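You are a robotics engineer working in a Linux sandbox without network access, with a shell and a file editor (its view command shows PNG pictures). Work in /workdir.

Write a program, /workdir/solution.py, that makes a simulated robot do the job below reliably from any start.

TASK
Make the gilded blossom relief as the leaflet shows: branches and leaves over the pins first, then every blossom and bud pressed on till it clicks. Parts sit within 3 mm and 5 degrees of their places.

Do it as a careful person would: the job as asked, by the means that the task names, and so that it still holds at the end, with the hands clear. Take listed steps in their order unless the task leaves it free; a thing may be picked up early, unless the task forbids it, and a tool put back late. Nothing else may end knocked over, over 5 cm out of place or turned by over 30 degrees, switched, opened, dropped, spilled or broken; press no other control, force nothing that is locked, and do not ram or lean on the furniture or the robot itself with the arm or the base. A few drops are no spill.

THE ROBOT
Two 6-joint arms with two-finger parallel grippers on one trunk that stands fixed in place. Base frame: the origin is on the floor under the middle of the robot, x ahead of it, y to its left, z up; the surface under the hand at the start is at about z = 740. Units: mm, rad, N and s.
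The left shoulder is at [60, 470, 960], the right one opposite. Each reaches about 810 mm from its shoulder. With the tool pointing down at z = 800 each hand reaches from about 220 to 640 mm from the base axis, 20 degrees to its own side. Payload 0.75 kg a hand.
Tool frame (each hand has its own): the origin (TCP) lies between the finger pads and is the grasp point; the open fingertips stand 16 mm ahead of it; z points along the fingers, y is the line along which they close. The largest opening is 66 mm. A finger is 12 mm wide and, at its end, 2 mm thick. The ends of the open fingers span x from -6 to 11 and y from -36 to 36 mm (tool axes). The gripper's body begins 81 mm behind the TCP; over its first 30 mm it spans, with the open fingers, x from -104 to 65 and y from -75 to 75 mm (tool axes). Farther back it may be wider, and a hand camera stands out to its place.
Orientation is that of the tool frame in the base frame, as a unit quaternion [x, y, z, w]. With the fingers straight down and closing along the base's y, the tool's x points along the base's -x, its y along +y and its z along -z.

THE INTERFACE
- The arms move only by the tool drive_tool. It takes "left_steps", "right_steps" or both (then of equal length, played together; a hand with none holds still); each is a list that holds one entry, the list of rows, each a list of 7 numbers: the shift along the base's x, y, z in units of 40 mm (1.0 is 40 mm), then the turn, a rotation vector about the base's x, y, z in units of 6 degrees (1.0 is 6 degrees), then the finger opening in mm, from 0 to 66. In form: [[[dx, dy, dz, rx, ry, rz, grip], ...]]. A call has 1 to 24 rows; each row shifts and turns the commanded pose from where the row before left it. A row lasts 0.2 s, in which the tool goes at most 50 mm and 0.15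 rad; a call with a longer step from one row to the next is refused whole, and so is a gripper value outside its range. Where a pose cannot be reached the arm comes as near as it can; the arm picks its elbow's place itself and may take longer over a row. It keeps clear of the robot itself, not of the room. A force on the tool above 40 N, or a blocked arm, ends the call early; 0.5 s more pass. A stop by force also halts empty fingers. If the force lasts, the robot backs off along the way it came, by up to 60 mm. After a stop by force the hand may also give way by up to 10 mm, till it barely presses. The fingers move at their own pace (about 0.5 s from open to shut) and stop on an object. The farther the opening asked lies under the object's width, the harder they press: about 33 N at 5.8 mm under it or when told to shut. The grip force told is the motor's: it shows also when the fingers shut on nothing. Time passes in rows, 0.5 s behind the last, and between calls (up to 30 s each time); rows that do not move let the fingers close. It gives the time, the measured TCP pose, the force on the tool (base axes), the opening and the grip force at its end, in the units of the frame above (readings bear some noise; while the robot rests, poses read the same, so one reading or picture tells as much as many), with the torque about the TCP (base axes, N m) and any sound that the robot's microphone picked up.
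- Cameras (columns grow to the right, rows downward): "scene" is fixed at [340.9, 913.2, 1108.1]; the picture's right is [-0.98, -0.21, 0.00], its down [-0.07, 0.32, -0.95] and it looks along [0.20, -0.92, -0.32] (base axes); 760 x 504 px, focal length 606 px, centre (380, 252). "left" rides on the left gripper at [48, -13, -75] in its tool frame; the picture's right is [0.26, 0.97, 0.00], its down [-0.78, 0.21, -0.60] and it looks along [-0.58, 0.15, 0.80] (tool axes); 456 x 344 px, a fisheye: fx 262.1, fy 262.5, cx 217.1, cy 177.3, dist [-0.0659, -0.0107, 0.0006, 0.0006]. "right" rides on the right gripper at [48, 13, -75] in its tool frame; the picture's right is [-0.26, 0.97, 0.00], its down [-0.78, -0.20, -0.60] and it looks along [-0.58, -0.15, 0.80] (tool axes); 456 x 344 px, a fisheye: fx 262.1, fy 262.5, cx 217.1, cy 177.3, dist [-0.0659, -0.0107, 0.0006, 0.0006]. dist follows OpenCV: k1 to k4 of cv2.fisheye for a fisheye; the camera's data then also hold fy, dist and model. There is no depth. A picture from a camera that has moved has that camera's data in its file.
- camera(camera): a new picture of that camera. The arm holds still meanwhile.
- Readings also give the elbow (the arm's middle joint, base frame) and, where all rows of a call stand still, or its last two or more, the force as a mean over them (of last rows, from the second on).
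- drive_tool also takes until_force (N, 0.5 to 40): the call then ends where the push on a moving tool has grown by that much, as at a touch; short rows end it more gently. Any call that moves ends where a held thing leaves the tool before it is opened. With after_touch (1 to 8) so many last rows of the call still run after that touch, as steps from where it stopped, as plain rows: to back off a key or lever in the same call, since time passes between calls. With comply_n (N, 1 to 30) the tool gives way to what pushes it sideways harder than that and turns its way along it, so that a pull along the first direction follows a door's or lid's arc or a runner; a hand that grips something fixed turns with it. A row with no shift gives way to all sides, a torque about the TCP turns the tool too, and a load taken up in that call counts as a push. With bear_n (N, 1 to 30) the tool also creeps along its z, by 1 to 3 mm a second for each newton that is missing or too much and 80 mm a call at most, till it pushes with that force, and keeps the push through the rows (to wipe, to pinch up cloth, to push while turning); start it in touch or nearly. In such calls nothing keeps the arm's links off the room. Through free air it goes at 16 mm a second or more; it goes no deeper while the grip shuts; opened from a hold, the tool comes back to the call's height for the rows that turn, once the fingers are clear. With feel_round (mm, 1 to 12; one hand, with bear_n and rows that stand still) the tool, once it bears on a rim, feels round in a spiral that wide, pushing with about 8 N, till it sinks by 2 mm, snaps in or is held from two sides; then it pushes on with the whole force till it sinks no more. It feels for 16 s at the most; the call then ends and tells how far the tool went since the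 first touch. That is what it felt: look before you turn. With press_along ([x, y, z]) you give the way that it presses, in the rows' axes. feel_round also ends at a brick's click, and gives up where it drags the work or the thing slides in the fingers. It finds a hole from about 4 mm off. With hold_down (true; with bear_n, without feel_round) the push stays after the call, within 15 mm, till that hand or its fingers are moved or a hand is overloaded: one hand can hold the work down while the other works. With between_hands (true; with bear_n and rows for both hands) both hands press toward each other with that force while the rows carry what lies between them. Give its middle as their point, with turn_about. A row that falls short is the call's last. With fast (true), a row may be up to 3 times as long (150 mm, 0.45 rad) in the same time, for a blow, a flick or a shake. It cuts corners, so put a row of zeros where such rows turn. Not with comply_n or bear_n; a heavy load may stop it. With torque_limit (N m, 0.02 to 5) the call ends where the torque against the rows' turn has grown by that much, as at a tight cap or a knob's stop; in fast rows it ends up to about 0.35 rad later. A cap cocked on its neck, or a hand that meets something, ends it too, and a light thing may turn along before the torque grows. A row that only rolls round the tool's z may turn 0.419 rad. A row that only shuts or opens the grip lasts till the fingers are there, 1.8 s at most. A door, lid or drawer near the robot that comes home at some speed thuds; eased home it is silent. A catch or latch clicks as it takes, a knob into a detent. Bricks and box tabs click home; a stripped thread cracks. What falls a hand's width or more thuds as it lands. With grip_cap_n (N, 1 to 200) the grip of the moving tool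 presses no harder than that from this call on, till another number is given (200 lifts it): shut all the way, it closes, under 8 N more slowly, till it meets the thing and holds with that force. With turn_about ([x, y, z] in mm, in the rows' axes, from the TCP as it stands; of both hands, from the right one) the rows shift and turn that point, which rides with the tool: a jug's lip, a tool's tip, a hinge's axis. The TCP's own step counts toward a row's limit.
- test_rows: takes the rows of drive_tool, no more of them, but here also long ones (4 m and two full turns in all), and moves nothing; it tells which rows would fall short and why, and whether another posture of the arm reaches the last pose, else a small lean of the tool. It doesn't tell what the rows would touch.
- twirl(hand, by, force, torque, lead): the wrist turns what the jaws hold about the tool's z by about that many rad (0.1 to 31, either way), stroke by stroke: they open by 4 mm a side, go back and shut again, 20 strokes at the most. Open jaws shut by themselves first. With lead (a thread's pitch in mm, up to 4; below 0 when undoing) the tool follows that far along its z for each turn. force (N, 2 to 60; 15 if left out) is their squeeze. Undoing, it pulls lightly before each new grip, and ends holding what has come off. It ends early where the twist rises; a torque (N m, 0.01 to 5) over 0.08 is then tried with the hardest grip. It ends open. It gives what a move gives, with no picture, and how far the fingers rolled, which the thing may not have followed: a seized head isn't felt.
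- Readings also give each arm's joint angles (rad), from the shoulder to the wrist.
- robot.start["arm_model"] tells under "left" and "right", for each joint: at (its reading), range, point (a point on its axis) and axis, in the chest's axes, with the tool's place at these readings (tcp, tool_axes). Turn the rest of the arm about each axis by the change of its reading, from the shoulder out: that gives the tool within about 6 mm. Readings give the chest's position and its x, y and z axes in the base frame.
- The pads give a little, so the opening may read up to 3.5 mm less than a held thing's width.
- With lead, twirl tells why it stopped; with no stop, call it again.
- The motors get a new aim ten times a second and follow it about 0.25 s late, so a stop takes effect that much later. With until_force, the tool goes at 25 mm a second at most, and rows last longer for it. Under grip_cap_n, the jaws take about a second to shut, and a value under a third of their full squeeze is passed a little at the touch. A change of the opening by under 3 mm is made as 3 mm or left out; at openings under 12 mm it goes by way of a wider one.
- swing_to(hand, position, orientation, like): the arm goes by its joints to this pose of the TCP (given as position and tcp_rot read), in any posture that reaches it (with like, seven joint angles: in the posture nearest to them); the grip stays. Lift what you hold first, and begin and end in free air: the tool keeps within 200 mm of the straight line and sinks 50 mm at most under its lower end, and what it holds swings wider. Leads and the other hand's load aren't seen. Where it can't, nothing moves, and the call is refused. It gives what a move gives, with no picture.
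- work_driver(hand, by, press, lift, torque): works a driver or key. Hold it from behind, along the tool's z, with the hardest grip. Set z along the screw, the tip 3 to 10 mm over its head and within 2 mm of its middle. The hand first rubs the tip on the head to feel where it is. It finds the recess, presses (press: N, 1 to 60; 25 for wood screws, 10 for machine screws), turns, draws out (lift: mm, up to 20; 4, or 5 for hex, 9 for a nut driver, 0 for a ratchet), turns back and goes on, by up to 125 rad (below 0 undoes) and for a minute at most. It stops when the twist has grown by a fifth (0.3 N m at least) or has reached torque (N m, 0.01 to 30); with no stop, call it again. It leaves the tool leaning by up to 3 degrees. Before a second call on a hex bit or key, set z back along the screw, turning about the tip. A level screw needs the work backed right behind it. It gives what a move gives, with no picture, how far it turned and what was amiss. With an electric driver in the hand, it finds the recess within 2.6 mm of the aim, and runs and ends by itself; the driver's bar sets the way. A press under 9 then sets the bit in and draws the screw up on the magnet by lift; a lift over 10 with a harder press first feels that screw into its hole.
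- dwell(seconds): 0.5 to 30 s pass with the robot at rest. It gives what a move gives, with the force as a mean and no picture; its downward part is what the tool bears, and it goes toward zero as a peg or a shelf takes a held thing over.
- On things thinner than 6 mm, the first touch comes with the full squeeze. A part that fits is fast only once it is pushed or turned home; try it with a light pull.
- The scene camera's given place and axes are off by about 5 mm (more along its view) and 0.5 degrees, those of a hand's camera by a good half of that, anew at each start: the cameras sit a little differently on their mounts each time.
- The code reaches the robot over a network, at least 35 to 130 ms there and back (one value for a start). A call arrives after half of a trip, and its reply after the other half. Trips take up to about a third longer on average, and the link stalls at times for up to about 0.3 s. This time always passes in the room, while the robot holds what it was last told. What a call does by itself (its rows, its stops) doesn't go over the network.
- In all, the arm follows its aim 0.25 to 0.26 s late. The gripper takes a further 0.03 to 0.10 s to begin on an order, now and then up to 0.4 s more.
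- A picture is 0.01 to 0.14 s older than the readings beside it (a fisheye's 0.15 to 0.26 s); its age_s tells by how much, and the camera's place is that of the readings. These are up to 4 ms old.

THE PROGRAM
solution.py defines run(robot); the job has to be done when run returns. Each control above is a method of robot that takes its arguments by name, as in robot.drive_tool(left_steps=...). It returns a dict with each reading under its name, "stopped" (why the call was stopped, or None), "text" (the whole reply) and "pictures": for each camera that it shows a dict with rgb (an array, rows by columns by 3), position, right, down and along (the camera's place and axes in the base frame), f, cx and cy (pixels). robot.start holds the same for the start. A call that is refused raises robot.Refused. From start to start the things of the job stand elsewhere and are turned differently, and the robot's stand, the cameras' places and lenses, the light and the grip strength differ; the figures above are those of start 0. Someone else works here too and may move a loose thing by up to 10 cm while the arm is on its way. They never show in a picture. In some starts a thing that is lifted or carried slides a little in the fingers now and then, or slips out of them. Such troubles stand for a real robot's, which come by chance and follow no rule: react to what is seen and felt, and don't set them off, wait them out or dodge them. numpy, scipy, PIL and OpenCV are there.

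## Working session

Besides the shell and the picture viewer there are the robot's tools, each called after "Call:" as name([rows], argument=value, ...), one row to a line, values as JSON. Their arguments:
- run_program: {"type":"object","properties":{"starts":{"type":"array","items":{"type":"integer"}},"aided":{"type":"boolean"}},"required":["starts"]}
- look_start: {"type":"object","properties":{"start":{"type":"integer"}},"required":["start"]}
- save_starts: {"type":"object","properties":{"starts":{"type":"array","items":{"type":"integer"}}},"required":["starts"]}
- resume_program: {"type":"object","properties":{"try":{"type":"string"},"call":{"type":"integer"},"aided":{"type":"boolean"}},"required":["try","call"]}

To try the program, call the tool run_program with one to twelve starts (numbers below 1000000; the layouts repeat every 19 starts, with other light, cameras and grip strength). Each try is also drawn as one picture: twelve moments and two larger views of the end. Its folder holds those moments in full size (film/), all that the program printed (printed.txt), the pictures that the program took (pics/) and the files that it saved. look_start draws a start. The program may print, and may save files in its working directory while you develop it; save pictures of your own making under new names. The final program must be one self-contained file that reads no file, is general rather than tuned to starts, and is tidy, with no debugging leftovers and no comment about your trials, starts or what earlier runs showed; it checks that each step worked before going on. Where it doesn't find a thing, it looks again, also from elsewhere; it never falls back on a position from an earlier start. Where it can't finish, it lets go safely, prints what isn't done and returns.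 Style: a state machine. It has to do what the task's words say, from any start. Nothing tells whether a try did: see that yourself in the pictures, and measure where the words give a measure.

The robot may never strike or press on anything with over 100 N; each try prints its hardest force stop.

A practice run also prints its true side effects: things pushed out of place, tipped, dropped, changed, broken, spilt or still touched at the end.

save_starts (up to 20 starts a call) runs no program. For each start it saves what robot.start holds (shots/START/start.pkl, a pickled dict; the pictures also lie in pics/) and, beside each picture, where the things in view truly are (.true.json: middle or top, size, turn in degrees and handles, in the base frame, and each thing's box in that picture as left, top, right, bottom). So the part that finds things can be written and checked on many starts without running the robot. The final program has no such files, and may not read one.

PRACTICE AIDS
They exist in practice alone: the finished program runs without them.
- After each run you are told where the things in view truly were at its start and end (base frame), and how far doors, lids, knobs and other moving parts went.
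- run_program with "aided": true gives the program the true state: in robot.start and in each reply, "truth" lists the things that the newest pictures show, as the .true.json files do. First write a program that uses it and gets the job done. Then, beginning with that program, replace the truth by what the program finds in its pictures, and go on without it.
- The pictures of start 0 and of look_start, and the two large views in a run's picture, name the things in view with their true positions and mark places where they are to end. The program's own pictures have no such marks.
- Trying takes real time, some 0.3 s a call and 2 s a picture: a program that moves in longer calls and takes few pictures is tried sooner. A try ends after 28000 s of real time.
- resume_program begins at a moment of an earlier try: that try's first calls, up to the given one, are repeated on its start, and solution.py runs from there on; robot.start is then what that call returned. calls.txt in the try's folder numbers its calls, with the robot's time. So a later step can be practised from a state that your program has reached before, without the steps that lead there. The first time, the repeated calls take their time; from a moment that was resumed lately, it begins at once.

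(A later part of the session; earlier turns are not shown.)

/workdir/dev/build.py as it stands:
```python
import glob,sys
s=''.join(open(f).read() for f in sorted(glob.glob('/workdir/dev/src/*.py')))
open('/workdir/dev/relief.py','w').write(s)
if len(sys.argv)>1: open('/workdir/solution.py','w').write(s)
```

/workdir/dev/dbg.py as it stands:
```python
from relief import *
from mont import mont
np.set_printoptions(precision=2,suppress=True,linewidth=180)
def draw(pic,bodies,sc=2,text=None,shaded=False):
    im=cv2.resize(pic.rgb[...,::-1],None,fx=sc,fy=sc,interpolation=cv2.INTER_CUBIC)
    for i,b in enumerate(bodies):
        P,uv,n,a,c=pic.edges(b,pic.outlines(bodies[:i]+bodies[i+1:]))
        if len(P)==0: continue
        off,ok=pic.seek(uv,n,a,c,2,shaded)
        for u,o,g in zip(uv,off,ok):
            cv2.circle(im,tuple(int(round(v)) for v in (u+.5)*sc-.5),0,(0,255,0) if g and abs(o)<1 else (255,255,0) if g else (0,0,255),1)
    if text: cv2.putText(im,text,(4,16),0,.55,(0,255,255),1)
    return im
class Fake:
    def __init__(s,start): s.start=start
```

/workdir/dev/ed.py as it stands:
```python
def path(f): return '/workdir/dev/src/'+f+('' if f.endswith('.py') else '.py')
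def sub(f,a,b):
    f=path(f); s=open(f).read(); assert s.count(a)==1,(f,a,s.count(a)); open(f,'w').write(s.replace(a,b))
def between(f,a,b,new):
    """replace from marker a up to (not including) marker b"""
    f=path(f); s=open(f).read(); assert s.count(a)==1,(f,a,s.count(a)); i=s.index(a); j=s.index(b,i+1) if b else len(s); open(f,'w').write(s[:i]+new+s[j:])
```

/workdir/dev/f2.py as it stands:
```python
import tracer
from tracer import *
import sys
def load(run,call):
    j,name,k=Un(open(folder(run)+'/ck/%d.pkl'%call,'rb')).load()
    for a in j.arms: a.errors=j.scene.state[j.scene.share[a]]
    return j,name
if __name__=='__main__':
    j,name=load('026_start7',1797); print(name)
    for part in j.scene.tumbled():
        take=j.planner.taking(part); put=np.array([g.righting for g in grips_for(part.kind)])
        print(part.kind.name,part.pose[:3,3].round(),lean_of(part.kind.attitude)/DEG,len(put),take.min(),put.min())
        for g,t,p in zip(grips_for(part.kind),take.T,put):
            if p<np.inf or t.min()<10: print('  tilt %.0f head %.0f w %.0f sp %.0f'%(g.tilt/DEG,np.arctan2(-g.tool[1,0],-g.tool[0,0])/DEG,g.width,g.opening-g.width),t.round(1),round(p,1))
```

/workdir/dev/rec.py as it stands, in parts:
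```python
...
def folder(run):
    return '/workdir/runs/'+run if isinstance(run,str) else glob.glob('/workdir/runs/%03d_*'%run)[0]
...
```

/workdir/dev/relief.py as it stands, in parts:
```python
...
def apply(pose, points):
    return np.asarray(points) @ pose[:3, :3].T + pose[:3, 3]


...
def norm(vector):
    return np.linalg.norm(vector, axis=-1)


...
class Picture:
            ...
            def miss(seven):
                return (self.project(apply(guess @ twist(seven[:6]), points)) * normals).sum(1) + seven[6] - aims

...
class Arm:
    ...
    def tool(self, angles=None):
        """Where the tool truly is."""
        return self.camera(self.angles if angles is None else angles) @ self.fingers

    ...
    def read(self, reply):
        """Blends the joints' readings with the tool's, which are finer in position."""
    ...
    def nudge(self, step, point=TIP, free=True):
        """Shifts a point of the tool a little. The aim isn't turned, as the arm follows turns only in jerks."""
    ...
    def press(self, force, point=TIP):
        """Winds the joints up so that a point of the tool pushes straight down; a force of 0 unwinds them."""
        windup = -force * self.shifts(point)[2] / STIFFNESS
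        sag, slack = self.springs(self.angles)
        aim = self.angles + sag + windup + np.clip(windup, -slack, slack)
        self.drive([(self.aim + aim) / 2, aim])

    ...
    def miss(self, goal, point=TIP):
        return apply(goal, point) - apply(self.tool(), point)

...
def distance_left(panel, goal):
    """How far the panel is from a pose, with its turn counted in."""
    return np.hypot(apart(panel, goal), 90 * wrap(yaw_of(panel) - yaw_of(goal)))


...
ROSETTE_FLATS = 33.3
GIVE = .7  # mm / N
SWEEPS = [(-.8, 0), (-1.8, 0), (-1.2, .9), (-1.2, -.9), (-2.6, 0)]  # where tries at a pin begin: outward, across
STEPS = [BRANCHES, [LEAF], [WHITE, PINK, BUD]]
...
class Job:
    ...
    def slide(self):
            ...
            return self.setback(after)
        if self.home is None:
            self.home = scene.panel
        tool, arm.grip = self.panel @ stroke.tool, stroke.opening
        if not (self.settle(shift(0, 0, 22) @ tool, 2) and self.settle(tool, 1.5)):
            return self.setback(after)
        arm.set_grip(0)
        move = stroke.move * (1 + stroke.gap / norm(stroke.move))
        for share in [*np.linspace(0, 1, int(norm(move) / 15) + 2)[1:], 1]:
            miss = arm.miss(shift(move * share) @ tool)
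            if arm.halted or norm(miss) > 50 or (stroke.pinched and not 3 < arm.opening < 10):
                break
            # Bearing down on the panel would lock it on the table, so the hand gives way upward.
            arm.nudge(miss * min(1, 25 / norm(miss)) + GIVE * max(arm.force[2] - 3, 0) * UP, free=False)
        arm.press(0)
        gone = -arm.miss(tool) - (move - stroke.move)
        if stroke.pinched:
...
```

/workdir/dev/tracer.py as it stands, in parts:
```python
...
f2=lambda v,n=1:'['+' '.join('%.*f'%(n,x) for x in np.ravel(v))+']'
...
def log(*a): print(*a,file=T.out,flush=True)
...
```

Call:
run_program(starts=[404,78,316], aided=true)

```text
start 404: the program ran to its end; ended at 910 s after 622 calls; force stops 0; side effects: none; picture: runs/052_start404/film.png
truly, at the start (base frame, mm): gilded panel middle [496.0, 37.0, 758.0], turned -83.0 degrees; thick branch middle [438.0, 298.0, 744.0], turned -114.0 degrees; long branch middle [595.0, 317.0, 744.0], turned -124.0 degrees; forked branch middle [489.0, 496.0, 744.0], turned -77.0 degrees; bent branch middle [527.0, 316.0, 744.0], turned -98.0 degrees; leaf rosette middle [669.0, 215.0, 744.0], turned -109.0 degrees; leaf rosette middle [664.0, 294.0, 744.0], turned -79.0 degrees; leaf rosette middle [724.0, 319.0, 744.0], turned -68.0 degrees; white blossom middle [319.0, -79.0, 747.0], turned -103.0 degrees; white blossom middle [511.0, -262.0, 747.0], turned -49.0 degrees; white blossom middle [711.0, -226.0, 747.0], turned -56.0 degrees; white blossom middle [320.0, -296.0, 747.0], turned -24.0 degrees; white blossom middle [649.0, -183.0, 747.0], turned 34.0 degrees; pink blossom middle [416.0, -191.0, 747.0], turned 72.0 degrees; pink blossom middle [515.0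, -375.0, 747.0], turned 117.0 degrees; pink blossom middle [569.0, -198.0, 747.0], turned 123.0 degrees
truly, at the end (base frame, mm): gilded panel middle [494.0, 35.0, 758.0], turned -83.0 degrees; thick branch middle [438.0, 298.0, 744.0], turned -114.0 degrees; long branch middle [595.0, 317.0, 744.0], turned -124.0 degrees; forked branch middle [489.0, 496.0, 744.0], turned -77.0 degrees; bent branch middle [527.0, 316.0, 744.0], turned -98.0 degrees; leaf rosette middle [669.0, 215.0, 744.0], turned -109.0 degrees; leaf rosette middle [664.0, 294.0, 744.0], turned -79.0 degrees; leaf rosette middle [724.0, 319.0, 744.0], turned -68.0 degrees; white blossom middle [507.0, -452.0, 747.0], turned -156.0 degrees; white blossom middle [511.0, -262.0, 747.0], turned -49.0 degrees; white blossom middle [711.0, -226.0, 747.0], turned -56.0 degrees; white blossom middle [320.0, -296.0, 747.0], turned -24.0 degrees; white blossom middle [649.0, -183.0, 747.0], turned 34.0 degrees; pink blossom middle [432.0, -251.0, 747.0], turned 64.0 degrees; pink blossom middle [515.0, -375.0, 747.0], turned 117.0 degrees; pink blossom middle [569.0, -198.0, 747.0], turned 123.0 degrees
Not done, as None: thick branch at (-75, -52), long branch at (48, 29), forked branch at (-82, 25), bent branch at (58, -52), leaf rosette at (-20, 60), leaf rosette at (85, 0), leaf rosette at (-40, -87), bud at (-20, 60), bud at (85, 0), bud at (-40, -87), pink blossom at (-125, 36), pink blossom at (-88, -5), pink blossom at (20, 8), pink blossom at (30, 85), pink blossom at (90, -50), white blossom at (-105, -70), white blossom at (-75, 55), white blossom at (-45, -35), white blossom at (25, -55), white blossom at (75, 50).
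calls 622 views 76 clock 910.1 cpu 39 wall 650

start 78: the program ran to its end; ended at 947 s after 654 calls; force stops 0; side effects: none; picture: runs/052_start78/film.png
truly, at the start (base frame, mm): gilded panel middle [550.0, 16.0, 758.0], turned -92.0 degrees; thick branch middle [382.0, 278.0, 744.0], turned -149.0 degrees; long branch middle [622.0, 291.0, 744.0], turned -122.0 degrees; forked branch middle [441.0, 474.0, 744.0], turned -100.0 degrees; bent branch middle [510.0, 308.0, 744.0], turned -85.0 degrees; leaf rosette middle [696.0, 215.0, 744.0], turned -89.0 degrees; leaf rosette middle [686.0, 289.0, 744.0], turned -63.0 degrees; leaf rosette middle [680.0, 388.0, 744.0], turned -32.0 degrees; white blossom middle [355.0, -162.0, 747.0], turned -67.0 degrees; white blossom middle [447.0, -190.0, 747.0], turned -29.0 degrees; white blossom middle [502.0, -255.0, 747.0], turned -4.0 degrees; white blossom middle [428.0, -422.0, 747.0], turned -25.0 degrees; white blossom middle [642.0, -221.0, 747.0], turned 20.0 degrees; pink blossom middle [440.0, -249.0, 747.0], turned 65.0 degrees; pink blossom middle [564.0, -309.0, 747.0], turned 107.0 degrees; pink blossom middle [576.0, -219.0, 747.0], turned 109.0 degrees
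truly, at the end (base frame, mm): gilded panel middle [552.0, 7.0, 758.0], turned -89.0 degrees; thick branch middle [382.0, 278.0, 744.0], turned -149.0 degrees; long branch middle [622.0, 291.0, 744.0], turned -122.0 degrees; forked branch middle [441.0, 474.0, 744.0], turned -100.0 degrees; bent branch middle [510.0, 308.0, 744.0], turned -85.0 degrees; leaf rosette middle [696.0, 215.0, 744.0], turned -89.0 degrees; leaf rosette middle [686.0, 289.0, 744.0], turned -63.0 degrees; leaf rosette middle [680.0, 388.0, 744.0], turned -32.0 degrees; white blossom middle [484.0, -324.0, 747.0], turned -94.0 degrees; white blossom middle [508.0, -475.0, 747.0], turned -65.0 degrees; white blossom middle [502.0, -255.0, 747.0], turned -4.0 degrees; white blossom middle [428.0, -422.0, 747.0], turned -25.0 degrees; white blossom middle [642.0, -221.0, 747.0], turned 20.0 degrees; pink blossom middle [440.0, -249.0, 747.0], turned 65.0 degrees; pink blossom middle [564.0, -309.0, 747.0], turned 107.0 degrees; pink blossom middle [576.0, -219.0, 747.0], turned 109.0 degrees
Not done, as None: thick branch at (-75, -52), long branch at (48, 29), forked branch at (-82, 25), bent branch at (58, -52), leaf rosette at (-20, 60), leaf rosette at (85, 0), leaf rosette at (-40, -87), bud at (-20, 60), bud at (85, 0), bud at (-40, -87), pink blossom at (-125, 36), pink blossom at (-88, -5), pink blossom at (20, 8), pink blossom at (30, 85), pink blossom at (90, -50), white blossom at (-105, -70), white blossom at (-75, 55), white blossom at (-45, -35), white blossom at (25, -55), white blossom at (75, 50).
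calls 654 views 78 clock 947.2 cpu 39 wall 699

start 316: the program ran to its end; ended at 983 s after 659 calls; force stops 0; side effects: none; picture: runs/052_start316/film.png
truly, at the start (base frame, mm): gilded panel middle [542.0, 21.0, 758.0], turned -92.0 degrees; thick branch middle [396.0, 304.0, 744.0], turned -130.0 degrees; long branch middle [631.0, 309.0, 744.0], turned -115.0 degrees; forked branch middle [594.0, 466.0, 744.0], turned -81.0 degrees; bent branch middle [512.0, 306.0, 744.0], turned -91.0 degrees; leaf rosette middle [699.0, 138.0, 744.0], turned -87.0 degrees; leaf rosette middle [760.0, 298.0, 744.0], turned -42.0 degrees; leaf rosette middle [750.0, 387.0, 744.0], turned -57.0 degrees; white blossom middle [449.0, -211.0, 747.0], turned -91.0 degrees; white blossom middle [388.0, -171.0, 747.0], turned -83.0 degrees; white blossom middle [587.0, -338.0, 747.0], turned -32.0 degrees; white blossom middle [515.0, -382.0, 747.0], turned 5.0 degrees; white blossom middle [642.0, -225.0, 747.0], turned 36.0 degrees; pink blossom middle [444.0, -314.0, 747.0], turned 40.0 degrees; pink blossom middle [461.0, -371.0, 747.0], turned 102.0 degrees; pink blossom middle [571.0, -182.0, 747.0], turned 96.0 degrees
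truly, at the end (base frame, mm): gilded panel middle [529.0, 20.0, 758.0], turned -93.0 degrees; thick branch middle [396.0, 304.0, 744.0], turned -130.0 degrees; long branch middle [631.0, 309.0, 744.0], turned -115.0 degrees; forked branch middle [594.0, 466.0, 744.0], turned -81.0 degrees; bent branch middle [512.0, 306.0, 744.0], turned -91.0 degrees; leaf rosette middle [699.0, 138.0, 744.0], turned -87.0 degrees; leaf rosette middle [760.0, 298.0, 744.0], turned -42.0 degrees; leaf rosette middle [750.0, 387.0, 744.0], turned -57.0 degrees; white blossom middle [436.0, -252.0, 747.0], turned -95.0 degrees; white blossom middle [511.0, -299.0, 747.0], turned -104.0 degrees; white blossom middle [587.0, -338.0, 747.0], turned -32.0 degrees; white blossom middle [515.0, -382.0, 747.0], turned 5.0 degrees; white blossom middle [642.0, -225.0, 747.0], turned 36.0 degrees; pink blossom middle [444.0, -314.0, 747.0], turned 40.0 degrees; pink blossom middle [461.0, -371.0, 747.0], turned 102.0 degrees; pink blossom middle [511.0, -449.0, 747.0], turned 70.0 degrees
Not done, as None: thick branch at (-75, -52), long branch at (48, 29), forked branch at (-82, 25), bent branch at (58, -52), leaf rosette at (-20, 60), leaf rosette at (85, 0), leaf rosette at (-40, -87), bud at (-20, 60), bud at (85, 0), bud at (-40, -87), pink blossom at (-125, 36), pink blossom at (-88, -5), pink blossom at (20, 8), pink blossom at (30, 85), pink blossom at (90, -50), white blossom at (-105, -70), white blossom at (-75, 55), white blossom at (-45, -35), white blossom at (25, -55), white blossom at (75, 50).
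calls 659 views 81 clock 982.7 cpu 38 wall 712
```

```bash
cd /workdir/dev; cat > y4.py <<'E'
import glob,re,sys,numpy as np
for f in sorted(glob.glob('../runs/%s*/trace.txt'%sys.argv[1])):
    L=open(f).read().split('\n'); print(f); out=[]
    for i,l in enumerate(L):
        if l.startswith('SLIDE'):
            for m in L[i+1:i+6]:
                if m[:1].isupper(): break
                F=re.findall(r'\[(-?\d+) (-?\d+) (-?\d+)\]w(\d+)',m)
                if F:
                    F=np.array(F,float); out.append('%s%s %d/z%d'%('pull' if F[0,3]>2 else 'push',l.split()[4][0].upper(),np.linalg.norm(F[:,:3],axis=1).max(),F[:,2].max()))
        if l.startswith('RESULT'): print('  ',l[7:],'|',', '.join(out)); out=[]
    if out: print('  ',', '.join(out))
E
python3 y4.py 052
```

```text
../runs/052_start316/trace.txt
   give 0 left 14 sb 0 | pullL 16/z-4, pullL 13/z-4, pushR 24/z17, pushR 27/z20, pushR 21/z9
   give 0.7 left 15 sb 0 | pullL 15/z-3, pullL 13/z-4, pushR 19/z10, pushR 27/z17, pushR 20/z8
   give 1.2 left 15 sb 0 | pullL 15/z-5, pullR 14/z-6, pushR 13/z3, pushR 21/z12, pushR 18/z8
   give 0 left 14 sb 0 | pullL 16/z-4, pullR 15/z-3, pushR 12/z4, pushR 26/z16, pushR 22/z12
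   give 0.7 left 13 sb 0 | pullL 16/z-6, pullR 16/z-6, pushR 12/z2, pushR 22/z13, pushR 20/z8, pushR 18/z6
../runs/052_start404/trace.txt
   give 0 left 10 sb 0 | pullL 15/z-5, pullL 7/z1, pushR 18/z10, pushR 24/z17, pushR 22/z12
   give 0.7 left 11 sb 0 | pullL 15/z-3, pullL 9/z6, pushR 20/z11, pushR 19/z9, pushR 18/z7
   give 1.2 left 10 sb 0 | pullL 15/z-4, pullL 7/z0, pushR 19/z10, pushR 17/z8, pushR 20/z16
   give 0 left 20 sb 0 | pullL 15/z-5, pullL 8/z-3, pushR 20/z12, pushR 25/z16
   give 0.7 left 3 sb 0 | pullL 15/z0, pullL 9/z-5, pushR 16/z9, pushR 18/z9, pushR 18/z7
../runs/052_start78/trace.txt
   give 0 left 20 sb 0 | pullL 17/z-4, pullR 16/z-6, pushR 16/z9, pushR 28/z17, pushR 27/z17
   give 0.7 left 17 sb 0 | pullL 16/z-4, pullL 15/z-6, pushR 21/z11, pushR 20/z10, pushR 20/z8
   give 1.2 left 14 sb 0 | pullL 17/z-5, pullL 15/z-6, pushR 17/z7, pushR 22/z12, pushR 22/z13
   give 0 left 13 sb 0 | pullL 16/z-4, pullR 14/z-4, pushR 18/z10, pushR 23/z14, pushR 33/z21
   give 0.7 left 9 sb 0 | pullL 16/z-4, pullL 15/z-4, pushR 17/z13, pushR 19/z10, pushR 22/z10
```

```bash
cd /workdir/dev; python3 - <<'E'
from ed import *
sub('g_job',"int(norm(move) / 15) + 2)[1:], 1]:","int(norm(move) / STRIDE) + 2)[1:], 1]:")
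sub('g_job',"GIVE = .7  # mm / N\n","STRIDE, GIVE = 8., .8  # in sliding the panel: the hand's step, and how far it rises for each N that it bears\n")
E
python3 build.py; cat > xp.py <<'E'
"""dev only: pull and push the bare panel, with different gives"""
import tracer
from tracer import *
tracer.checkpoint=lambda *a:None
def setup(j):
    gives=[(8,.8),(5,.8),(8,1.3),(8,.8)]
    def choose():
        return j.put_back
    fin=j.finish
    def finish():
        log('RESULT give',R.STRIDE,R.GIVE,'left %.0f'%distance_left(j.scene.panel,j.home),'sb',j.setbacks)
        if not gives: return fin
        R.STRIDE,R.GIVE=gives.pop(0); j.setbacks=0; return j.plan_pull
    j.choose=choose; j.finish=finish; j.report=lambda:None; R.STRIDE,R.GIVE=gives.pop(0); j.run()
def run(robot): tracer.run(robot,setup)
E
python3 -c "import xp"; grep -n "SLIDE" -A3 ../runs/052_start316/trace.txt | sed -n 36,50p | cut -c1-200
```

```text
105:SLIDE #275 t410 sb0 right [  14.93 -109.1 ] [78 20 0] from [357.5 -26.7 740.8 -87.2] expect [435.6 -10.3] -89 tilt 0
106-  v44 panel True 0.95 380 [358.5 -27.3 740.9 -87.2] [0.0 0.0 -0.1 0.7 1.4 0.1] 
107-    shut 0.0
108-    [-5 -8 2]w0 [-8 -8 2]w0 [-11 -8 7]w0 [-13 -6 7]w0 [-13 -7 8]w0 [-14 -9 10]w0 [-10 -7 1]w0
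--
111:SLIDE #298 t454 sb0 right [  29.86 -109.1 ] [75 27 0] from [440.4 -16.7 740.9 -87.7] expect [516.2 8.5] -89 tilt 10
112-  v46 panel True 0.97 376 [440.2 -16.8 740.9 -87.6] [-0.1 -0.1 0.1 0.6 -0.7 0.0] 
113-    shut 0.0
114-    [-7 -9 4]w0 [-11 -12 8]w0 [-14 -11 8]w0 [-16 -8 8]w0 [-18 -11 17]w0 [-15 -7 2]w0 [-14 -13 9]w0
--
117:SLIDE #318 t481 sb0 right [149.3  -87.28] [9 24 0] from [521.4 -4.0 740.9 -88.2] expect [532.6 18.2] -89 tilt 0
118-  v48 panel True 0.98 397 [521.3 -4.2 740.8 -88.2] [0.0 0.1 -0.1 -0.3 0.0 0.6] 
119-    shut 0.0
120-    [-8 -8 3]w0 [-12 -14 8]w0 [-10 -14 6]w0 [0 -8 2]w0
--
```

Call:
run_program(starts=[404,316], aided=true)

```text
start 404: the program ran to its end; ended at 1070 s after 768 calls; force stops 0; side effects: none; picture: runs/053_start404/film.png
truly, at the start (base frame, mm): gilded panel middle [496.0, 37.0, 758.0], turned -83.0 degrees; thick branch middle [438.0, 298.0, 744.0], turned -114.0 degrees; long branch middle [595.0, 317.0, 744.0], turned -124.0 degrees; forked branch middle [489.0, 496.0, 744.0], turned -77.0 degrees; bent branch middle [527.0, 316.0, 744.0], turned -98.0 degrees; leaf rosette middle [669.0, 215.0, 744.0], turned -109.0 degrees; leaf rosette middle [664.0, 294.0, 744.0], turned -79.0 degrees; leaf rosette middle [724.0, 319.0, 744.0], turned -68.0 degrees; white blossom middle [319.0, -79.0, 747.0], turned -103.0 degrees; white blossom middle [511.0, -262.0, 747.0], turned -49.0 degrees; white blossom middle [711.0, -226.0, 747.0], turned -56.0 degrees; white blossom middle [320.0, -296.0, 747.0], turned -24.0 degrees; white blossom middle [649.0, -183.0, 747.0], turned 34.0 degrees; pink blossom middle [416.0, -191.0, 747.0], turned 72.0 degrees; pink blossom middle [515.0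, -375.0, 747.0], turned 117.0 degrees; pink blossom middle [569.0, -198.0, 747.0], turned 123.0 degrees
truly, at the end (base frame, mm): gilded panel middle [488.0, 31.0, 758.0], turned -83.0 degrees; thick branch middle [438.0, 298.0, 744.0], turned -114.0 degrees; long branch middle [595.0, 317.0, 744.0], turned -124.0 degrees; forked branch middle [489.0, 496.0, 744.0], turned -77.0 degrees; bent branch middle [527.0, 316.0, 744.0], turned -98.0 degrees; leaf rosette middle [486.0, 398.0, 744.0], turned 24.0 degrees; leaf rosette middle [664.0, 294.0, 744.0], turned -79.0 degrees; leaf rosette middle [724.0, 319.0, 744.0], turned -68.0 degrees; white blossom middle [508.0, -451.0, 747.0], turned -156.0 degrees; white blossom middle [511.0, -262.0, 747.0], turned -49.0 degrees; white blossom middle [711.0, -226.0, 747.0], turned -56.0 degrees; white blossom middle [320.0, -296.0, 747.0], turned -24.0 degrees; white blossom middle [649.0, -183.0, 747.0], turned 34.0 degrees; pink blossom middle [432.0, -249.0, 747.0], turned 65.0 degrees; pink blossom middle [515.0, -375.0, 747.0], turned 117.0 degrees; pink blossom middle [509.0, -526.0, 747.0], turned 88.0 degrees
calls 768 views 82 clock 1069.6 cpu 39 wall 1000

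start 316: the program ran to its end; ended at 1013 s after 729 calls; force stops 0; side effects: none; picture: runs/053_start316/film.png
truly, at the start (base frame, mm): gilded panel middle [542.0, 21.0, 758.0], turned -92.0 degrees; thick branch middle [396.0, 304.0, 744.0], turned -130.0 degrees; long branch middle [631.0, 309.0, 744.0], turned -115.0 degrees; forked branch middle [594.0, 466.0, 744.0], turned -81.0 degrees; bent branch middle [512.0, 306.0, 744.0], turned -91.0 degrees; leaf rosette middle [699.0, 138.0, 744.0], turned -87.0 degrees; leaf rosette middle [760.0, 298.0, 744.0], turned -42.0 degrees; leaf rosette middle [750.0, 387.0, 744.0], turned -57.0 degrees; white blossom middle [449.0, -211.0, 747.0], turned -91.0 degrees; white blossom middle [388.0, -171.0, 747.0], turned -83.0 degrees; white blossom middle [587.0, -338.0, 747.0], turned -32.0 degrees; white blossom middle [515.0, -382.0, 747.0], turned 5.0 degrees; white blossom middle [642.0, -225.0, 747.0], turned 36.0 degrees; pink blossom middle [444.0, -314.0, 747.0], turned 40.0 degrees; pink blossom middle [461.0, -371.0, 747.0], turned 102.0 degrees; pink blossom middle [571.0, -182.0, 747.0], turned 96.0 degrees
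truly, at the end (base frame, mm): gilded panel middle [533.0, 16.0, 758.0], turned -91.0 degrees; thick branch middle [396.0, 304.0, 744.0], turned -130.0 degrees; long branch middle [631.0, 309.0, 744.0], turned -115.0 degrees; forked branch middle [594.0, 466.0, 744.0], turned -81.0 degrees; bent branch middle [512.0, 306.0, 744.0], turned -91.0 degrees; leaf rosette middle [699.0, 138.0, 744.0], turned -87.0 degrees; leaf rosette middle [760.0, 298.0, 744.0], turned -42.0 degrees; leaf rosette middle [750.0, 387.0, 744.0], turned -57.0 degrees; white blossom middle [437.0, -250.0, 747.0], turned -94.0 degrees; white blossom middle [511.0, -299.0, 747.0], turned -104.0 degrees; white blossom middle [587.0, -338.0, 747.0], turned -32.0 degrees; white blossom middle [515.0, -382.0, 747.0], turned 5.0 degrees; white blossom middle [642.0, -225.0, 747.0], turned 36.0 degrees; pink blossom middle [444.0, -314.0, 747.0], turned 40.0 degrees; pink blossom middle [461.0, -371.0, 747.0], turned 102.0 degrees; pink blossom middle [514.0, -449.0, 747.0], turned 69.0 degrees
calls 729 views 75 clock 1012.5 cpu 35 wall 938
```

```bash
cd /workdir/dev; python3 y4.py 053; grep -n "SLIDE" -A3 ../runs/053_start316/trace.txt | sed -n 11,25p | cut -c1-250; ./ev 053_start404 | head
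```

```text
../runs/053_start316/trace.txt
   give 8 0.8 left 6 sb 0 | pullL 17/z-4, pullL 14/z-3, pushR 14/z4, pushR 26/z14, pushR 20/z8, pushR 21/z8
   give 5 0.8 left 19 sb 0 | pullL 16/z-3, pullR 16/z-4, pushR 24/z15, pushR 21/z10, pushR 25/z12
   give 8 1.3 left 5 sb 0 | pullL 16/z-6, pullR 14/z-3, pushR 24/z14, pushR 26/z14, pushR 21/z10, pushR 20/z9
   give 8 0.8 left 11 sb 0 | pullL 16/z-4, pullR 17/z-8, pushR 14/z4, pushR 23/z12, pushR 22/z11, pushL 16/z5
../runs/053_start404/trace.txt
   give 8 0.8 left 7 sb 0 | pullL 18/z-5, pullR 15/z-6, pushR 28/z18, pushR 21/z11, pushR 19/z8
   give 5 0.8 left 9 sb 0 | pullL 17/z-2, pullL 11/z8, pushR 26/z17, pushR 31/z21, pushR 21/z11
   give 8 1.3 left 4 sb 2 | pullL 15/z-2, pullL 13/z2, pushR 26/z19, pushR 26/z19, pushR 27/z17, pushR 26/z16, pushR 19/z16
   give 8 0.8 left 9 sb 0 | pullL 16/z-1, pullL 12/z9, pushR 26/z15, pushR 22/z12, pushR 17/z7
70:SLIDE #180 t262 sb0 right [  44.79 -109.1 ] [76 24 0] from [354.1 -38.3 741.0 -94.6] expect [430.4 -14.2] -94 tilt 0
71-  v34 panel True 0.93 368 [355.1 -38.7 740.9 -94.7] [0.0 0.0 -0.1 0.3 1.5 -0.3] 
72-    shut 0.0
73-    [-2 -6 2]w0 [-6 -7 2]w0 [-9 -7 1]w0 [-9 -6 2]w0 [-9 -5 1]w0 [-8 -7 2]w0 [-9 -7 3]w0 [-10 -7 3]w0 [-9 -6 2]w0 [-10 -7 2]w0 [-10 -6 1]w0 [-11 -8 4]w0 [-9 -6 -0]w0
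--
76:SLIDE #208 t310 sb0 right [  59.72 -109.1 ] [75 26 0] from [431.1 -35.9 740.9 -92.5] expect [503.3 -3.3] -89 tilt 0
77-  v36 panel True 0.96 372 [430.9 -36.1 740.9 -92.5] [-0.0 -0.0 -0.0 0.2 -0.5 -0.1] 
78-    shut 0.0
79-    [-4 -6 2]w0 [-8 -11 6]w0 [-11 -12 5]w0 [-13 -11 7]w0 [-14 -9 7]w0 [-17 -10 12]w0 [-14 -8 6]w0 [-16 -10 12]w0 [-14 -9 7]w0 [-18 -14 14]w0 [-15 -10 8]w0 [-14 -10 8]w0 [-15 -11 11]w0
--
82:SLIDE #234 t342 sb0 right [  89.58 -109.1 ] [40 15 0] from [500.8 -13.0 740.8 -91.2] expect [534.6 9.2] -87 tilt 0
83-  v38 panel True 0.98 399 [500.8 -13.3 740.8 -91.2] [-0.0 -0.0 -0.0 0.5 -0.1 0.1] 
84-    shut 0.0
85-    [-5 -6 2]w0 [-11 -10 7]w0 [-12 -11 5]w0 [-15 -12 8]w0 [-15 -9 7]w0 [-16 -8 8]w0 [-14 -8 8]w0 [-3 -0 5]w0
--
```

```bash
cd /workdir/dev; cat > y5.py <<'E'
from f2 import *
import pickle,sys
run=sys.argv[1]
fits,nud=pickle.load(open(folder(run)+'/fits.pkl','rb'))
j,_=load('050_start404',1121) if '404' in run else load('048_start316',1076)
groups=[];last=-9
for n in nud:
    if n['state']=='slide' and not n['free']:
        if n['call']>last+1: groups.append([])
        groups[-1].append(n); last=n['call']
for g in [groups[int(k)] for k in sys.argv[2:]]:
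    arm=j.arms[g[0]['side']=='right']; print(g[0]['side'],g[0]['call'])
    for n in g:
        t=arm.tool(n['angles1']); print('  step',f2(n['step']),'went',f2(n['went']),'tip',f2(apply(t,TIP)),'F',f2(n['force'],0),'lag',f2((n['aim1']-n['angles1'])*1e3,0),'z',f2(t[:3,2],2))
E
python3 y5.py 053_start404 2 8 12
```

```text
right 262
  step [7.9 3.5 0.4] went [9.9 3.5 1.1] tip [253.2 -86.3 754.4] F [-3 -4 1] lag [2 -4 -7 -6 0 7] z [-0.01 -0.00 -1.00]
  step [5.0 2.5 -0.7] went [1.1 1.3 0.0] tip [254.4 -85.0 754.4] F [-6 -8 6] lag [-8 -2 -10 -7 -11 -1] z [-0.01 -0.01 -1.00]
  step [10.8 3.8 1.8] went [2.4 4.9 0.3] tip [256.7 -80.1 754.7] F [-11 -12 9] lag [-25 -4 -12 -9 -12 -7] z [-0.02 -0.02 -1.00]
  step [15.4 1.4 3.4] went [9.7 4.7 3.1] tip [266.5 -75.4 757.9] F [-11 -6 5] lag [-38 -4 -13 -11 -6 -7] z [-0.02 -0.01 -1.00]
  step [12.7 -0.7 -2.8] went [4.4 1.8 0.1] tip [270.8 -73.6 758.0] F [-15 -10 13] lag [-54 3 -15 -16 -14 -11] z [-0.02 -0.01 -1.00]
  step [15.3 -0.0 3.5] went [15.4 1.2 0.9] tip [286.3 -72.4 758.9] F [-13 -6 12] lag [-53 -5 -11 -18 -7 -5] z [-0.02 -0.01 -1.00]
  step [6.8 1.3 2.0] went [13.3 -4.3 0.5] tip [299.6 -76.7 759.4] F [-8 -4 1] lag [-36 -6 -13 -13 -3 -5] z [-0.02 -0.01 -1.00]
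  step [0.4 8.1 -5.7] went [2.0 -0.2 -0.5] tip [301.6 -76.8 758.9] F [-15 -16 18] lag [-20 13 -28 -12 -18 -12] z [-0.02 -0.02 -1.00]
  step [5.4 10.7 6.9] went [7.0 13.3 0.0] tip [308.6 -63.5 759.0] F [-9 -9 5] lag [-17 -8 -14 -8 -6 -6] z [-0.02 -0.02 -1.00]
  step [5.4 -0.1 -3.7] went [0.9 1.6 -0.1] tip [309.5 -61.9 758.8] F [-13 -14 14] lag [-26 0 -11 -10 -21 -14] z [-0.02 -0.02 -1.00]
  step [11.5 0.9 4.1] went [8.5 4.6 0.3] tip [318.0 -57.3 759.1] F [-10 -6 2] lag [-34 -8 -10 -11 -3 -3] z [-0.02 -0.01 -1.00]
  step [10.0 -1.3 -5.4] went [2.2 1.6 -0.4] tip [320.2 -55.7 758.7] F [-16 -13 16] lag [-48 5 -11 -15 -21 -14] z [-0.02 -0.01 -1.00]
  step [7.8 -2.8 5.6] went [14.5 -4.8 2.3] tip [334.7 -60.5 761.0] F [-8 -4 1] lag [-35 -15 -11 -13 -3 -4] z [-0.02 -0.01 -1.00]
right 427
  step [4.1 1.6 0.7] went [2.9 1.3 -0.8] tip [306.0 -113.1 752.2] F [-4 -5 0] lag [-4 -8 -8 2 2 -6] z [-0.01 -0.01 -1.00]
  step [5.8 2.1 1.5] went [5.8 2.0 1.1] tip [311.8 -111.0 753.3] F [-4 -5 1] lag [-4 -7 -8 2 1 -6] z [-0.01 -0.01 -1.00]
  step [4.6 2.0 0.4] went [0.1 0.3 0.0] tip [311.9 -110.7 753.4] F [-8 -10 6] lag [-9 -5 -12 1 -11 -7] z [-0.02 -0.02 -1.00]
  step [9.1 3.6 2.4] went [3.3 3.4 1.0] tip [315.3 -107.3 754.4] F [-11 -11 6] lag [-18 -6 -16 -3 -13 -5] z [-0.02 -0.02 -1.00]
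  step [10.4 2.1 2.2] went [7.3 4.4 2.2] tip [322.6 -102.9 756.7] F [-12 -9 6] lag [-25 -7 -12 -5 -13 -5] z [-0.02 -0.02 -1.00]
  step [7.7 -0.4 -0.5] went [2.3 0.8 0.2] tip [324.8 -102.1 756.9] F [-14 -10 10] lag [-35 -2 -17 -8 -14 -6] z [-0.02 -0.02 -1.00]
  step [10.1 0.6 2.5] went [10.2 1.3 1.8] tip [335.0 -100.8 758.7] F [-11 -7 5] lag [-34 -5 -12 -10 -12 -2] z [-0.02 -0.02 -1.00]
  step [4.5 1.2 -3.4] went [0.3 0.1 -0.0] tip [335.3 -100.6 758.7] F [-18 -14 18] lag [-39 5 -18 -10 -25 -9] z [-0.03 -0.02 -1.00]
  step [8.9 3.0 6.7] went [12.9 1.7 1.4] tip [348.1 -98.9 760.1] F [-9 -6 2] lag [-31 -6 -18 -9 -4 -3] z [-0.02 -0.02 -1.00]
  step [0.6 3.1 -6.3] went [0.4 0.2 -0.6] tip [348.5 -98.7 759.5] F [-18 -17 20] lag [-23 5 -16 -8 -29 -6] z [-0.03 -0.02 -1.00]
  step [4.8 4.8 8.1] went [5.4 6.1 0.6] tip [353.9 -92.6 760.2] F [-8 -7 0] lag [-24 -13 -15 -7 -4 -4] z [-0.02 -0.02 -1.00]
  step [4.1 0.6 -6.4] went [0.6 0.7 -0.6] tip [354.5 -91.9 759.6] F [-18 -16 21] lag [-29 4 -12 -8 -29 -8] z [-0.03 -0.02 -1.00]
  step [8.1 1.8 8.7] went [9.4 4.0 0.9] tip [363.9 -88.0 760.5] F [-10 -6 3] lag [-29 -16 -8 -9 -3 -4] z [-0.02 -0.01 -1.00]
  step [3.3 -0.3 -6.7] went [0.4 0.2 -0.8] tip [364.3 -87.7 759.7] F [-17 -14 19] lag [-34 3 -5 -9 -28 -7] z [-0.02 -0.02 -1.00]
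  step [7.5 1.4 6.9] went [9.5 1.5 -0.1] tip [373.8 -86.2 759.7] F [-11 -7 3] lag [-31 -14 -3 -8 -12 -5] z [-0.02 -0.02 -1.00]
  step [2.7 1.8 -5.7] went [1.4 1.3 -0.1] tip [375.2 -84.9 759.6] F [-18 -15 19] lag [-32 4 -9 -9 -30 -7] z [-0.03 -0.02 -1.00]
  step [5.9 2.4 6.7] went [6.5 3.0 0.1] tip [381.7 -81.9 759.8] F [-12 -8 5] lag [-31 -11 -6 -9 -14 -4] z [-0.02 -0.02 -1.00]
  step [-0.6 -0.6 -4.5] went [0.2 0.0 -0.1] tip [381.8 -81.9 759.7] F [-6 -2 16] lag [-30 -5 10 -9 -31 -0] z [-0.02 -0.01 -1.00]
right 532
  step [6.3 2.5 0.8] went [6.6 4.4 1.4] tip [227.3 -89.1 754.1] F [-2 -6 1] lag [-1 -7 -2 -3 -4 1] z [-0.00 -0.00 -1.00]
  step [6.7 0.6 -0.5] went [3.3 1.5 0.3] tip [230.6 -87.6 754.4] F [-6 -6 3] lag [-11 -4 -7 -3 -7 -2] z [-0.00 -0.01 -1.00]
  step [10.5 1.5 -0.5] went [-0.3 2.1 -0.6] tip [230.3 -85.5 753.7] F [-11 -10 9] lag [-32 -3 -12 -10 -15 -4] z [-0.01 -0.01 -1.00]
  step [17.8 2.0 8.2] went [15.6 3.5 4.7] tip [245.9 -81.9 758.5] F [-8 -5 0] lag [-35 -11 -11 -14 -5 -1] z [-0.02 -0.01 -1.00]
  step [9.1 0.9 -4.9] went [0.7 1.1 -1.5] tip [246.6 -80.9 757.0] F [-16 -11 16] lag [-51 7 -19 -16 -16 -6] z [-0.02 -0.01 -1.00]
  step [15.4 2.3 13.6] went [39.2 -2.5 14.5] tip [285.8 -83.4 771.5] F [-3 -3 -1] lag [-2 -17 -8 -3 -1 -1] z [-0.01 -0.01 -1.00]
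  step [-16.4 7.2 -17.4] went [-9.8 6.4 -9.4] tip [276.0 -77.0 762.1] F [1 -3 19] lag [17 11 3 -3 -13 18] z [0.00 0.01 -1.00]
  step [-0.1 3.5 12.0] went [-5.8 4.5 8.2] tip [270.2 -72.5 770.3] F [-1 -2 -2] lag [3 -17 -16 -3 4 7] z [-0.01 -0.02 -1.00]
  step [12.7 1.5 -16.7] went [8.8 3.2 -8.3] tip [279.0 -69.3 762.1] F [-10 -16 19] lag [-9 14 -17 -3 -18 -6] z [-0.01 -0.01 -1.00]
  step [10.9 0.8 12.8] went [16.5 2.5 10.5] tip [295.5 -66.8 772.5] F [-2 -3 -2] lag [1 -17 -14 -7 6 3] z [-0.01 -0.01 -1.00]
  step [1.3 0.8 -18.9] went [2.8 2.8 -10.3] tip [298.4 -64.0 762.3] F [-2 -3 17] lag [-1 9 4 -7 -16 1] z [-0.00 0.01 -1.00]
  step [5.5 0.6 9.8] went [5.3 -0.9 5.1] tip [303.6 -64.9 767.4] F [-3 -3 -1] lag [-1 -11 -17 -7 7 0] z [-0.01 -0.01 -1.00]
  step [0.2 1.5 -13.8] went [2.0 3.0 -5.2] tip [305.6 -62.0 762.2] F [-7 -12 16] lag [4 10 -12 -7 -12 2] z [-0.01 -0.00 -1.00]
```

```bash
cd /workdir/dev; python3 - <<'E'
from ed import *
between('g_job',"            if arm.halted or norm(miss) > 50 or (stroke.pinched","        arm.press(0)\n        gone","""            slipped = not 3 < arm.opening < 10 if stroke.pinched else miss[2] < -6
            if arm.halted or slipped or norm(miss) > 50:
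                break
            if not stroke.pinched:  # bearing down on the panel's edge would lock it on the table
                miss[2] = max(miss[2], GIVE * (arm.force[2] - 12), 0)
            arm.nudge(miss * min(1, 25 / norm(miss)), free=False)
""")
E
python3 build.py; sed -i 's/gives=\[.*/gives=[(15,.3),(10,.3),(15,0),(15,.3)]/' xp.py; python3 -c "import xp"; grep -n "for share in \[\*" -A12 src/g_job.py
```

```text
356:        for share in [*np.linspace(0, 1, int(norm(move) / STRIDE) + 2)[1:], 1]:
357-            miss = arm.miss(shift(move * share) @ tool)
358-            slipped = not 3 < arm.opening < 10 if stroke.pinched else miss[2] < -6
359-            if arm.halted or slipped or norm(miss) > 50:
360-                break
361-            if not stroke.pinched:  # bearing down on the panel's edge would lock it on the table
362-                miss[2] = max(miss[2], GIVE * (arm.force[2] - 12), 0)
363-            arm.nudge(miss * min(1, 25 / norm(miss)), free=False)
364-        arm.press(0)
365-        gone = -arm.miss(tool) - (move - stroke.move)
366-        if stroke.pinched:
367-            arm.set_grip(stroke.opening)
368-        else:
```

Call:
run_program(starts=[404,78], aided=true)

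```text
start 404: the program ran to its end; ended at 809 s after 566 calls; force stops 0; side effects: none; picture: runs/054_start404/film.png
truly, at the start (base frame, mm): gilded panel middle [496.0, 37.0, 758.0], turned -83.0 degrees; thick branch middle [438.0, 298.0, 744.0], turned -114.0 degrees; long branch middle [595.0, 317.0, 744.0], turned -124.0 degrees; forked branch middle [489.0, 496.0, 744.0], turned -77.0 degrees; bent branch middle [527.0, 316.0, 744.0], turned -98.0 degrees; leaf rosette middle [669.0, 215.0, 744.0], turned -109.0 degrees; leaf rosette middle [664.0, 294.0, 744.0], turned -79.0 degrees; leaf rosette middle [724.0, 319.0, 744.0], turned -68.0 degrees; white blossom middle [319.0, -79.0, 747.0], turned -103.0 degrees; white blossom middle [511.0, -262.0, 747.0], turned -49.0 degrees; white blossom middle [711.0, -226.0, 747.0], turned -56.0 degrees; white blossom middle [320.0, -296.0, 747.0], turned -24.0 degrees; white blossom middle [649.0, -183.0, 747.0], turned 34.0 degrees; pink blossom middle [416.0, -191.0, 747.0], turned 72.0 degrees; pink blossom middle [515.0, -375.0, 747.0], turned 117.0 degrees; pink blossom middle [569.0, -198.0, 747.0], turned 123.0 degrees
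truly, at the end (base frame, mm): gilded panel middle [491.0, 30.0, 758.0], turned -84.0 degrees; thick branch middle [438.0, 298.0, 744.0], turned -114.0 degrees; long branch middle [595.0, 317.0, 744.0], turned -124.0 degrees; forked branch middle [489.0, 496.0, 744.0], turned -77.0 degrees; bent branch middle [527.0, 316.0, 744.0], turned -98.0 degrees; leaf rosette middle [669.0, 215.0, 744.0], turned -109.0 degrees; leaf rosette middle [664.0, 294.0, 744.0], turned -79.0 degrees; leaf rosette middle [724.0, 319.0, 744.0], turned -68.0 degrees; white blossom middle [509.0, -449.0, 747.0], turned -156.0 degrees; white blossom middle [511.0, -262.0, 747.0], turned -49.0 degrees; white blossom middle [711.0, -226.0, 747.0], turned -56.0 degrees; white blossom middle [320.0, -296.0, 747.0], turned -24.0 degrees; white blossom middle [649.0, -183.0, 747.0], turned 34.0 degrees; pink blossom middle [433.0, -248.0, 747.0], turned 65.0 degrees; pink blossom middle [515.0, -375.0, 747.0], turned 117.0 degrees; pink blossom middle [569.0, -198.0, 747.0], turned 123.0 degrees
calls 566 views 70 clock 809.1 cpu 38 wall 723

start 78: the program ran to its end; ended at 808 s after 563 calls; force stops 0; side effects: none; picture: runs/054_start78/film.png
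truly, at the start (base frame, mm): gilded panel middle [550.0, 16.0, 758.0], turned -92.0 degrees; thick branch middle [382.0, 278.0, 744.0], turned -149.0 degrees; long branch middle [622.0, 291.0, 744.0], turned -122.0 degrees; forked branch middle [441.0, 474.0, 744.0], turned -100.0 degrees; bent branch middle [510.0, 308.0, 744.0], turned -85.0 degrees; leaf rosette middle [696.0, 215.0, 744.0], turned -89.0 degrees; leaf rosette middle [686.0, 289.0, 744.0], turned -63.0 degrees; leaf rosette middle [680.0, 388.0, 744.0], turned -32.0 degrees; white blossom middle [355.0, -162.0, 747.0], turned -67.0 degrees; white blossom middle [447.0, -190.0, 747.0], turned -29.0 degrees; white blossom middle [502.0, -255.0, 747.0], turned -4.0 degrees; white blossom middle [428.0, -422.0, 747.0], turned -25.0 degrees; white blossom middle [642.0, -221.0, 747.0], turned 20.0 degrees; pink blossom middle [440.0, -249.0, 747.0], turned 65.0 degrees; pink blossom middle [564.0, -309.0, 747.0], turned 107.0 degrees; pink blossom middle [576.0, -219.0, 747.0], turned 109.0 degrees
truly, at the end (base frame, mm): gilded panel middle [540.0, 9.0, 758.0], turned -89.0 degrees; thick branch middle [382.0, 278.0, 744.0], turned -149.0 degrees; long branch middle [622.0, 291.0, 744.0], turned -122.0 degrees; forked branch middle [441.0, 474.0, 744.0], turned -100.0 degrees; bent branch middle [510.0, 308.0, 744.0], turned -85.0 degrees; leaf rosette middle [696.0, 215.0, 744.0], turned -89.0 degrees; leaf rosette middle [686.0, 289.0, 744.0], turned -63.0 degrees; leaf rosette middle [680.0, 388.0, 744.0], turned -32.0 degrees; white blossom middle [484.0, -326.0, 747.0], turned -95.0 degrees; white blossom middle [509.0, -475.0, 747.0], turned -65.0 degrees; white blossom middle [502.0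, -255.0, 747.0], turned -4.0 degrees; white blossom middle [428.0, -422.0, 747.0], turned -25.0 degrees; white blossom middle [642.0, -221.0, 747.0], turned 20.0 degrees; pink blossom middle [440.0, -249.0, 747.0], turned 65.0 degrees; pink blossom middle [564.0, -309.0, 747.0], turned 107.0 degrees; pink blossom middle [576.0, -219.0, 747.0], turned 109.0 degrees
calls 563 views 68 clock 807.5 cpu 37 wall 729
```

```bash
cd /workdir/dev; cat y4.py; python3 y4.py 054; grep -n "STRIDE\|GIVE" src/*.py
```

```text
import glob,re,sys,numpy as np
for f in sorted(glob.glob('../runs/%s*/trace.txt'%sys.argv[1])):
    L=open(f).read().split('\n'); print(f); out=[]
    for i,l in enumerate(L):
        if l.startswith('SLIDE'):
            for m in L[i+1:i+6]:
                if m[:1].isupper(): break
                F=re.findall(r'\[(-?\d+) (-?\d+) (-?\d+)\]w(\d+)',m)
                if F:
                    F=np.array(F,float); out.append('%s%s %d/z%d'%('pull' if F[0,3]>2 else 'push',l.split()[4][0].upper(),np.linalg.norm(F[:,:3],axis=1).max(),F[:,2].max()))
        if l.startswith('RESULT'): print('  ',l[7:],'|',', '.join(out)); out=[]
    if out: print('  ',', '.join(out))
../runs/054_start404/trace.txt
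   give 15 0.3 left 8 sb 0 | pullL 14/z-1, pullL 10/z-2, pushR 17/z9, pushR 24/z13, pushR 20/z9
   give 10 0.3 left 5 sb 0 | pullL 15/z-2, pullR 13/z0, pushR 24/z17, pushR 23/z12, pushR 21/z11
   give 15 0 left 4 sb 0 | pullL 14/z-1, pullL 14/z2, pushR 18/z10, pushR 21/z12, pushR 22/z11
   give 15 0.3 left 7 sb 0 | pullL 14/z-4, pullL 11/z-4, pushR 20/z14, pushR 19/z11, pushR 17/z7
../runs/054_start78/trace.txt
   give 15 0.3 left 16 sb 0 | pullL 17/z-4, pullR 15/z-5, pushR 18/z9, pushR 22/z11, pushR 26/z13
   give 10 0.3 left 11 sb 0 | pullL 19/z-5, pullL 14/z-4, pushR 18/z8, pushR 22/z13, pushR 23/z11
   give 15 0 left 14 sb 0 | pullL 16/z-5, pullR 14/z-4, pushR 16/z7, pushR 20/z10, pushR 21/z10
   give 15 0.3 left 12 sb 0 | pullL 15/z-5, pullL 15/z-5, pushR 19/z10, pushR 20/z10, pushR 21/z10
src/g_job.py:9:STRIDE, GIVE = 8., .8  # in sliding the panel: the hand's step, and how far it rises for each N that it bears
src/g_job.py:356:        for share in [*np.linspace(0, 1, int(norm(move) / STRIDE) + 2)[1:], 1]:
src/g_job.py:362:                miss[2] = max(miss[2], GIVE * (arm.force[2] - 12), 0)
```

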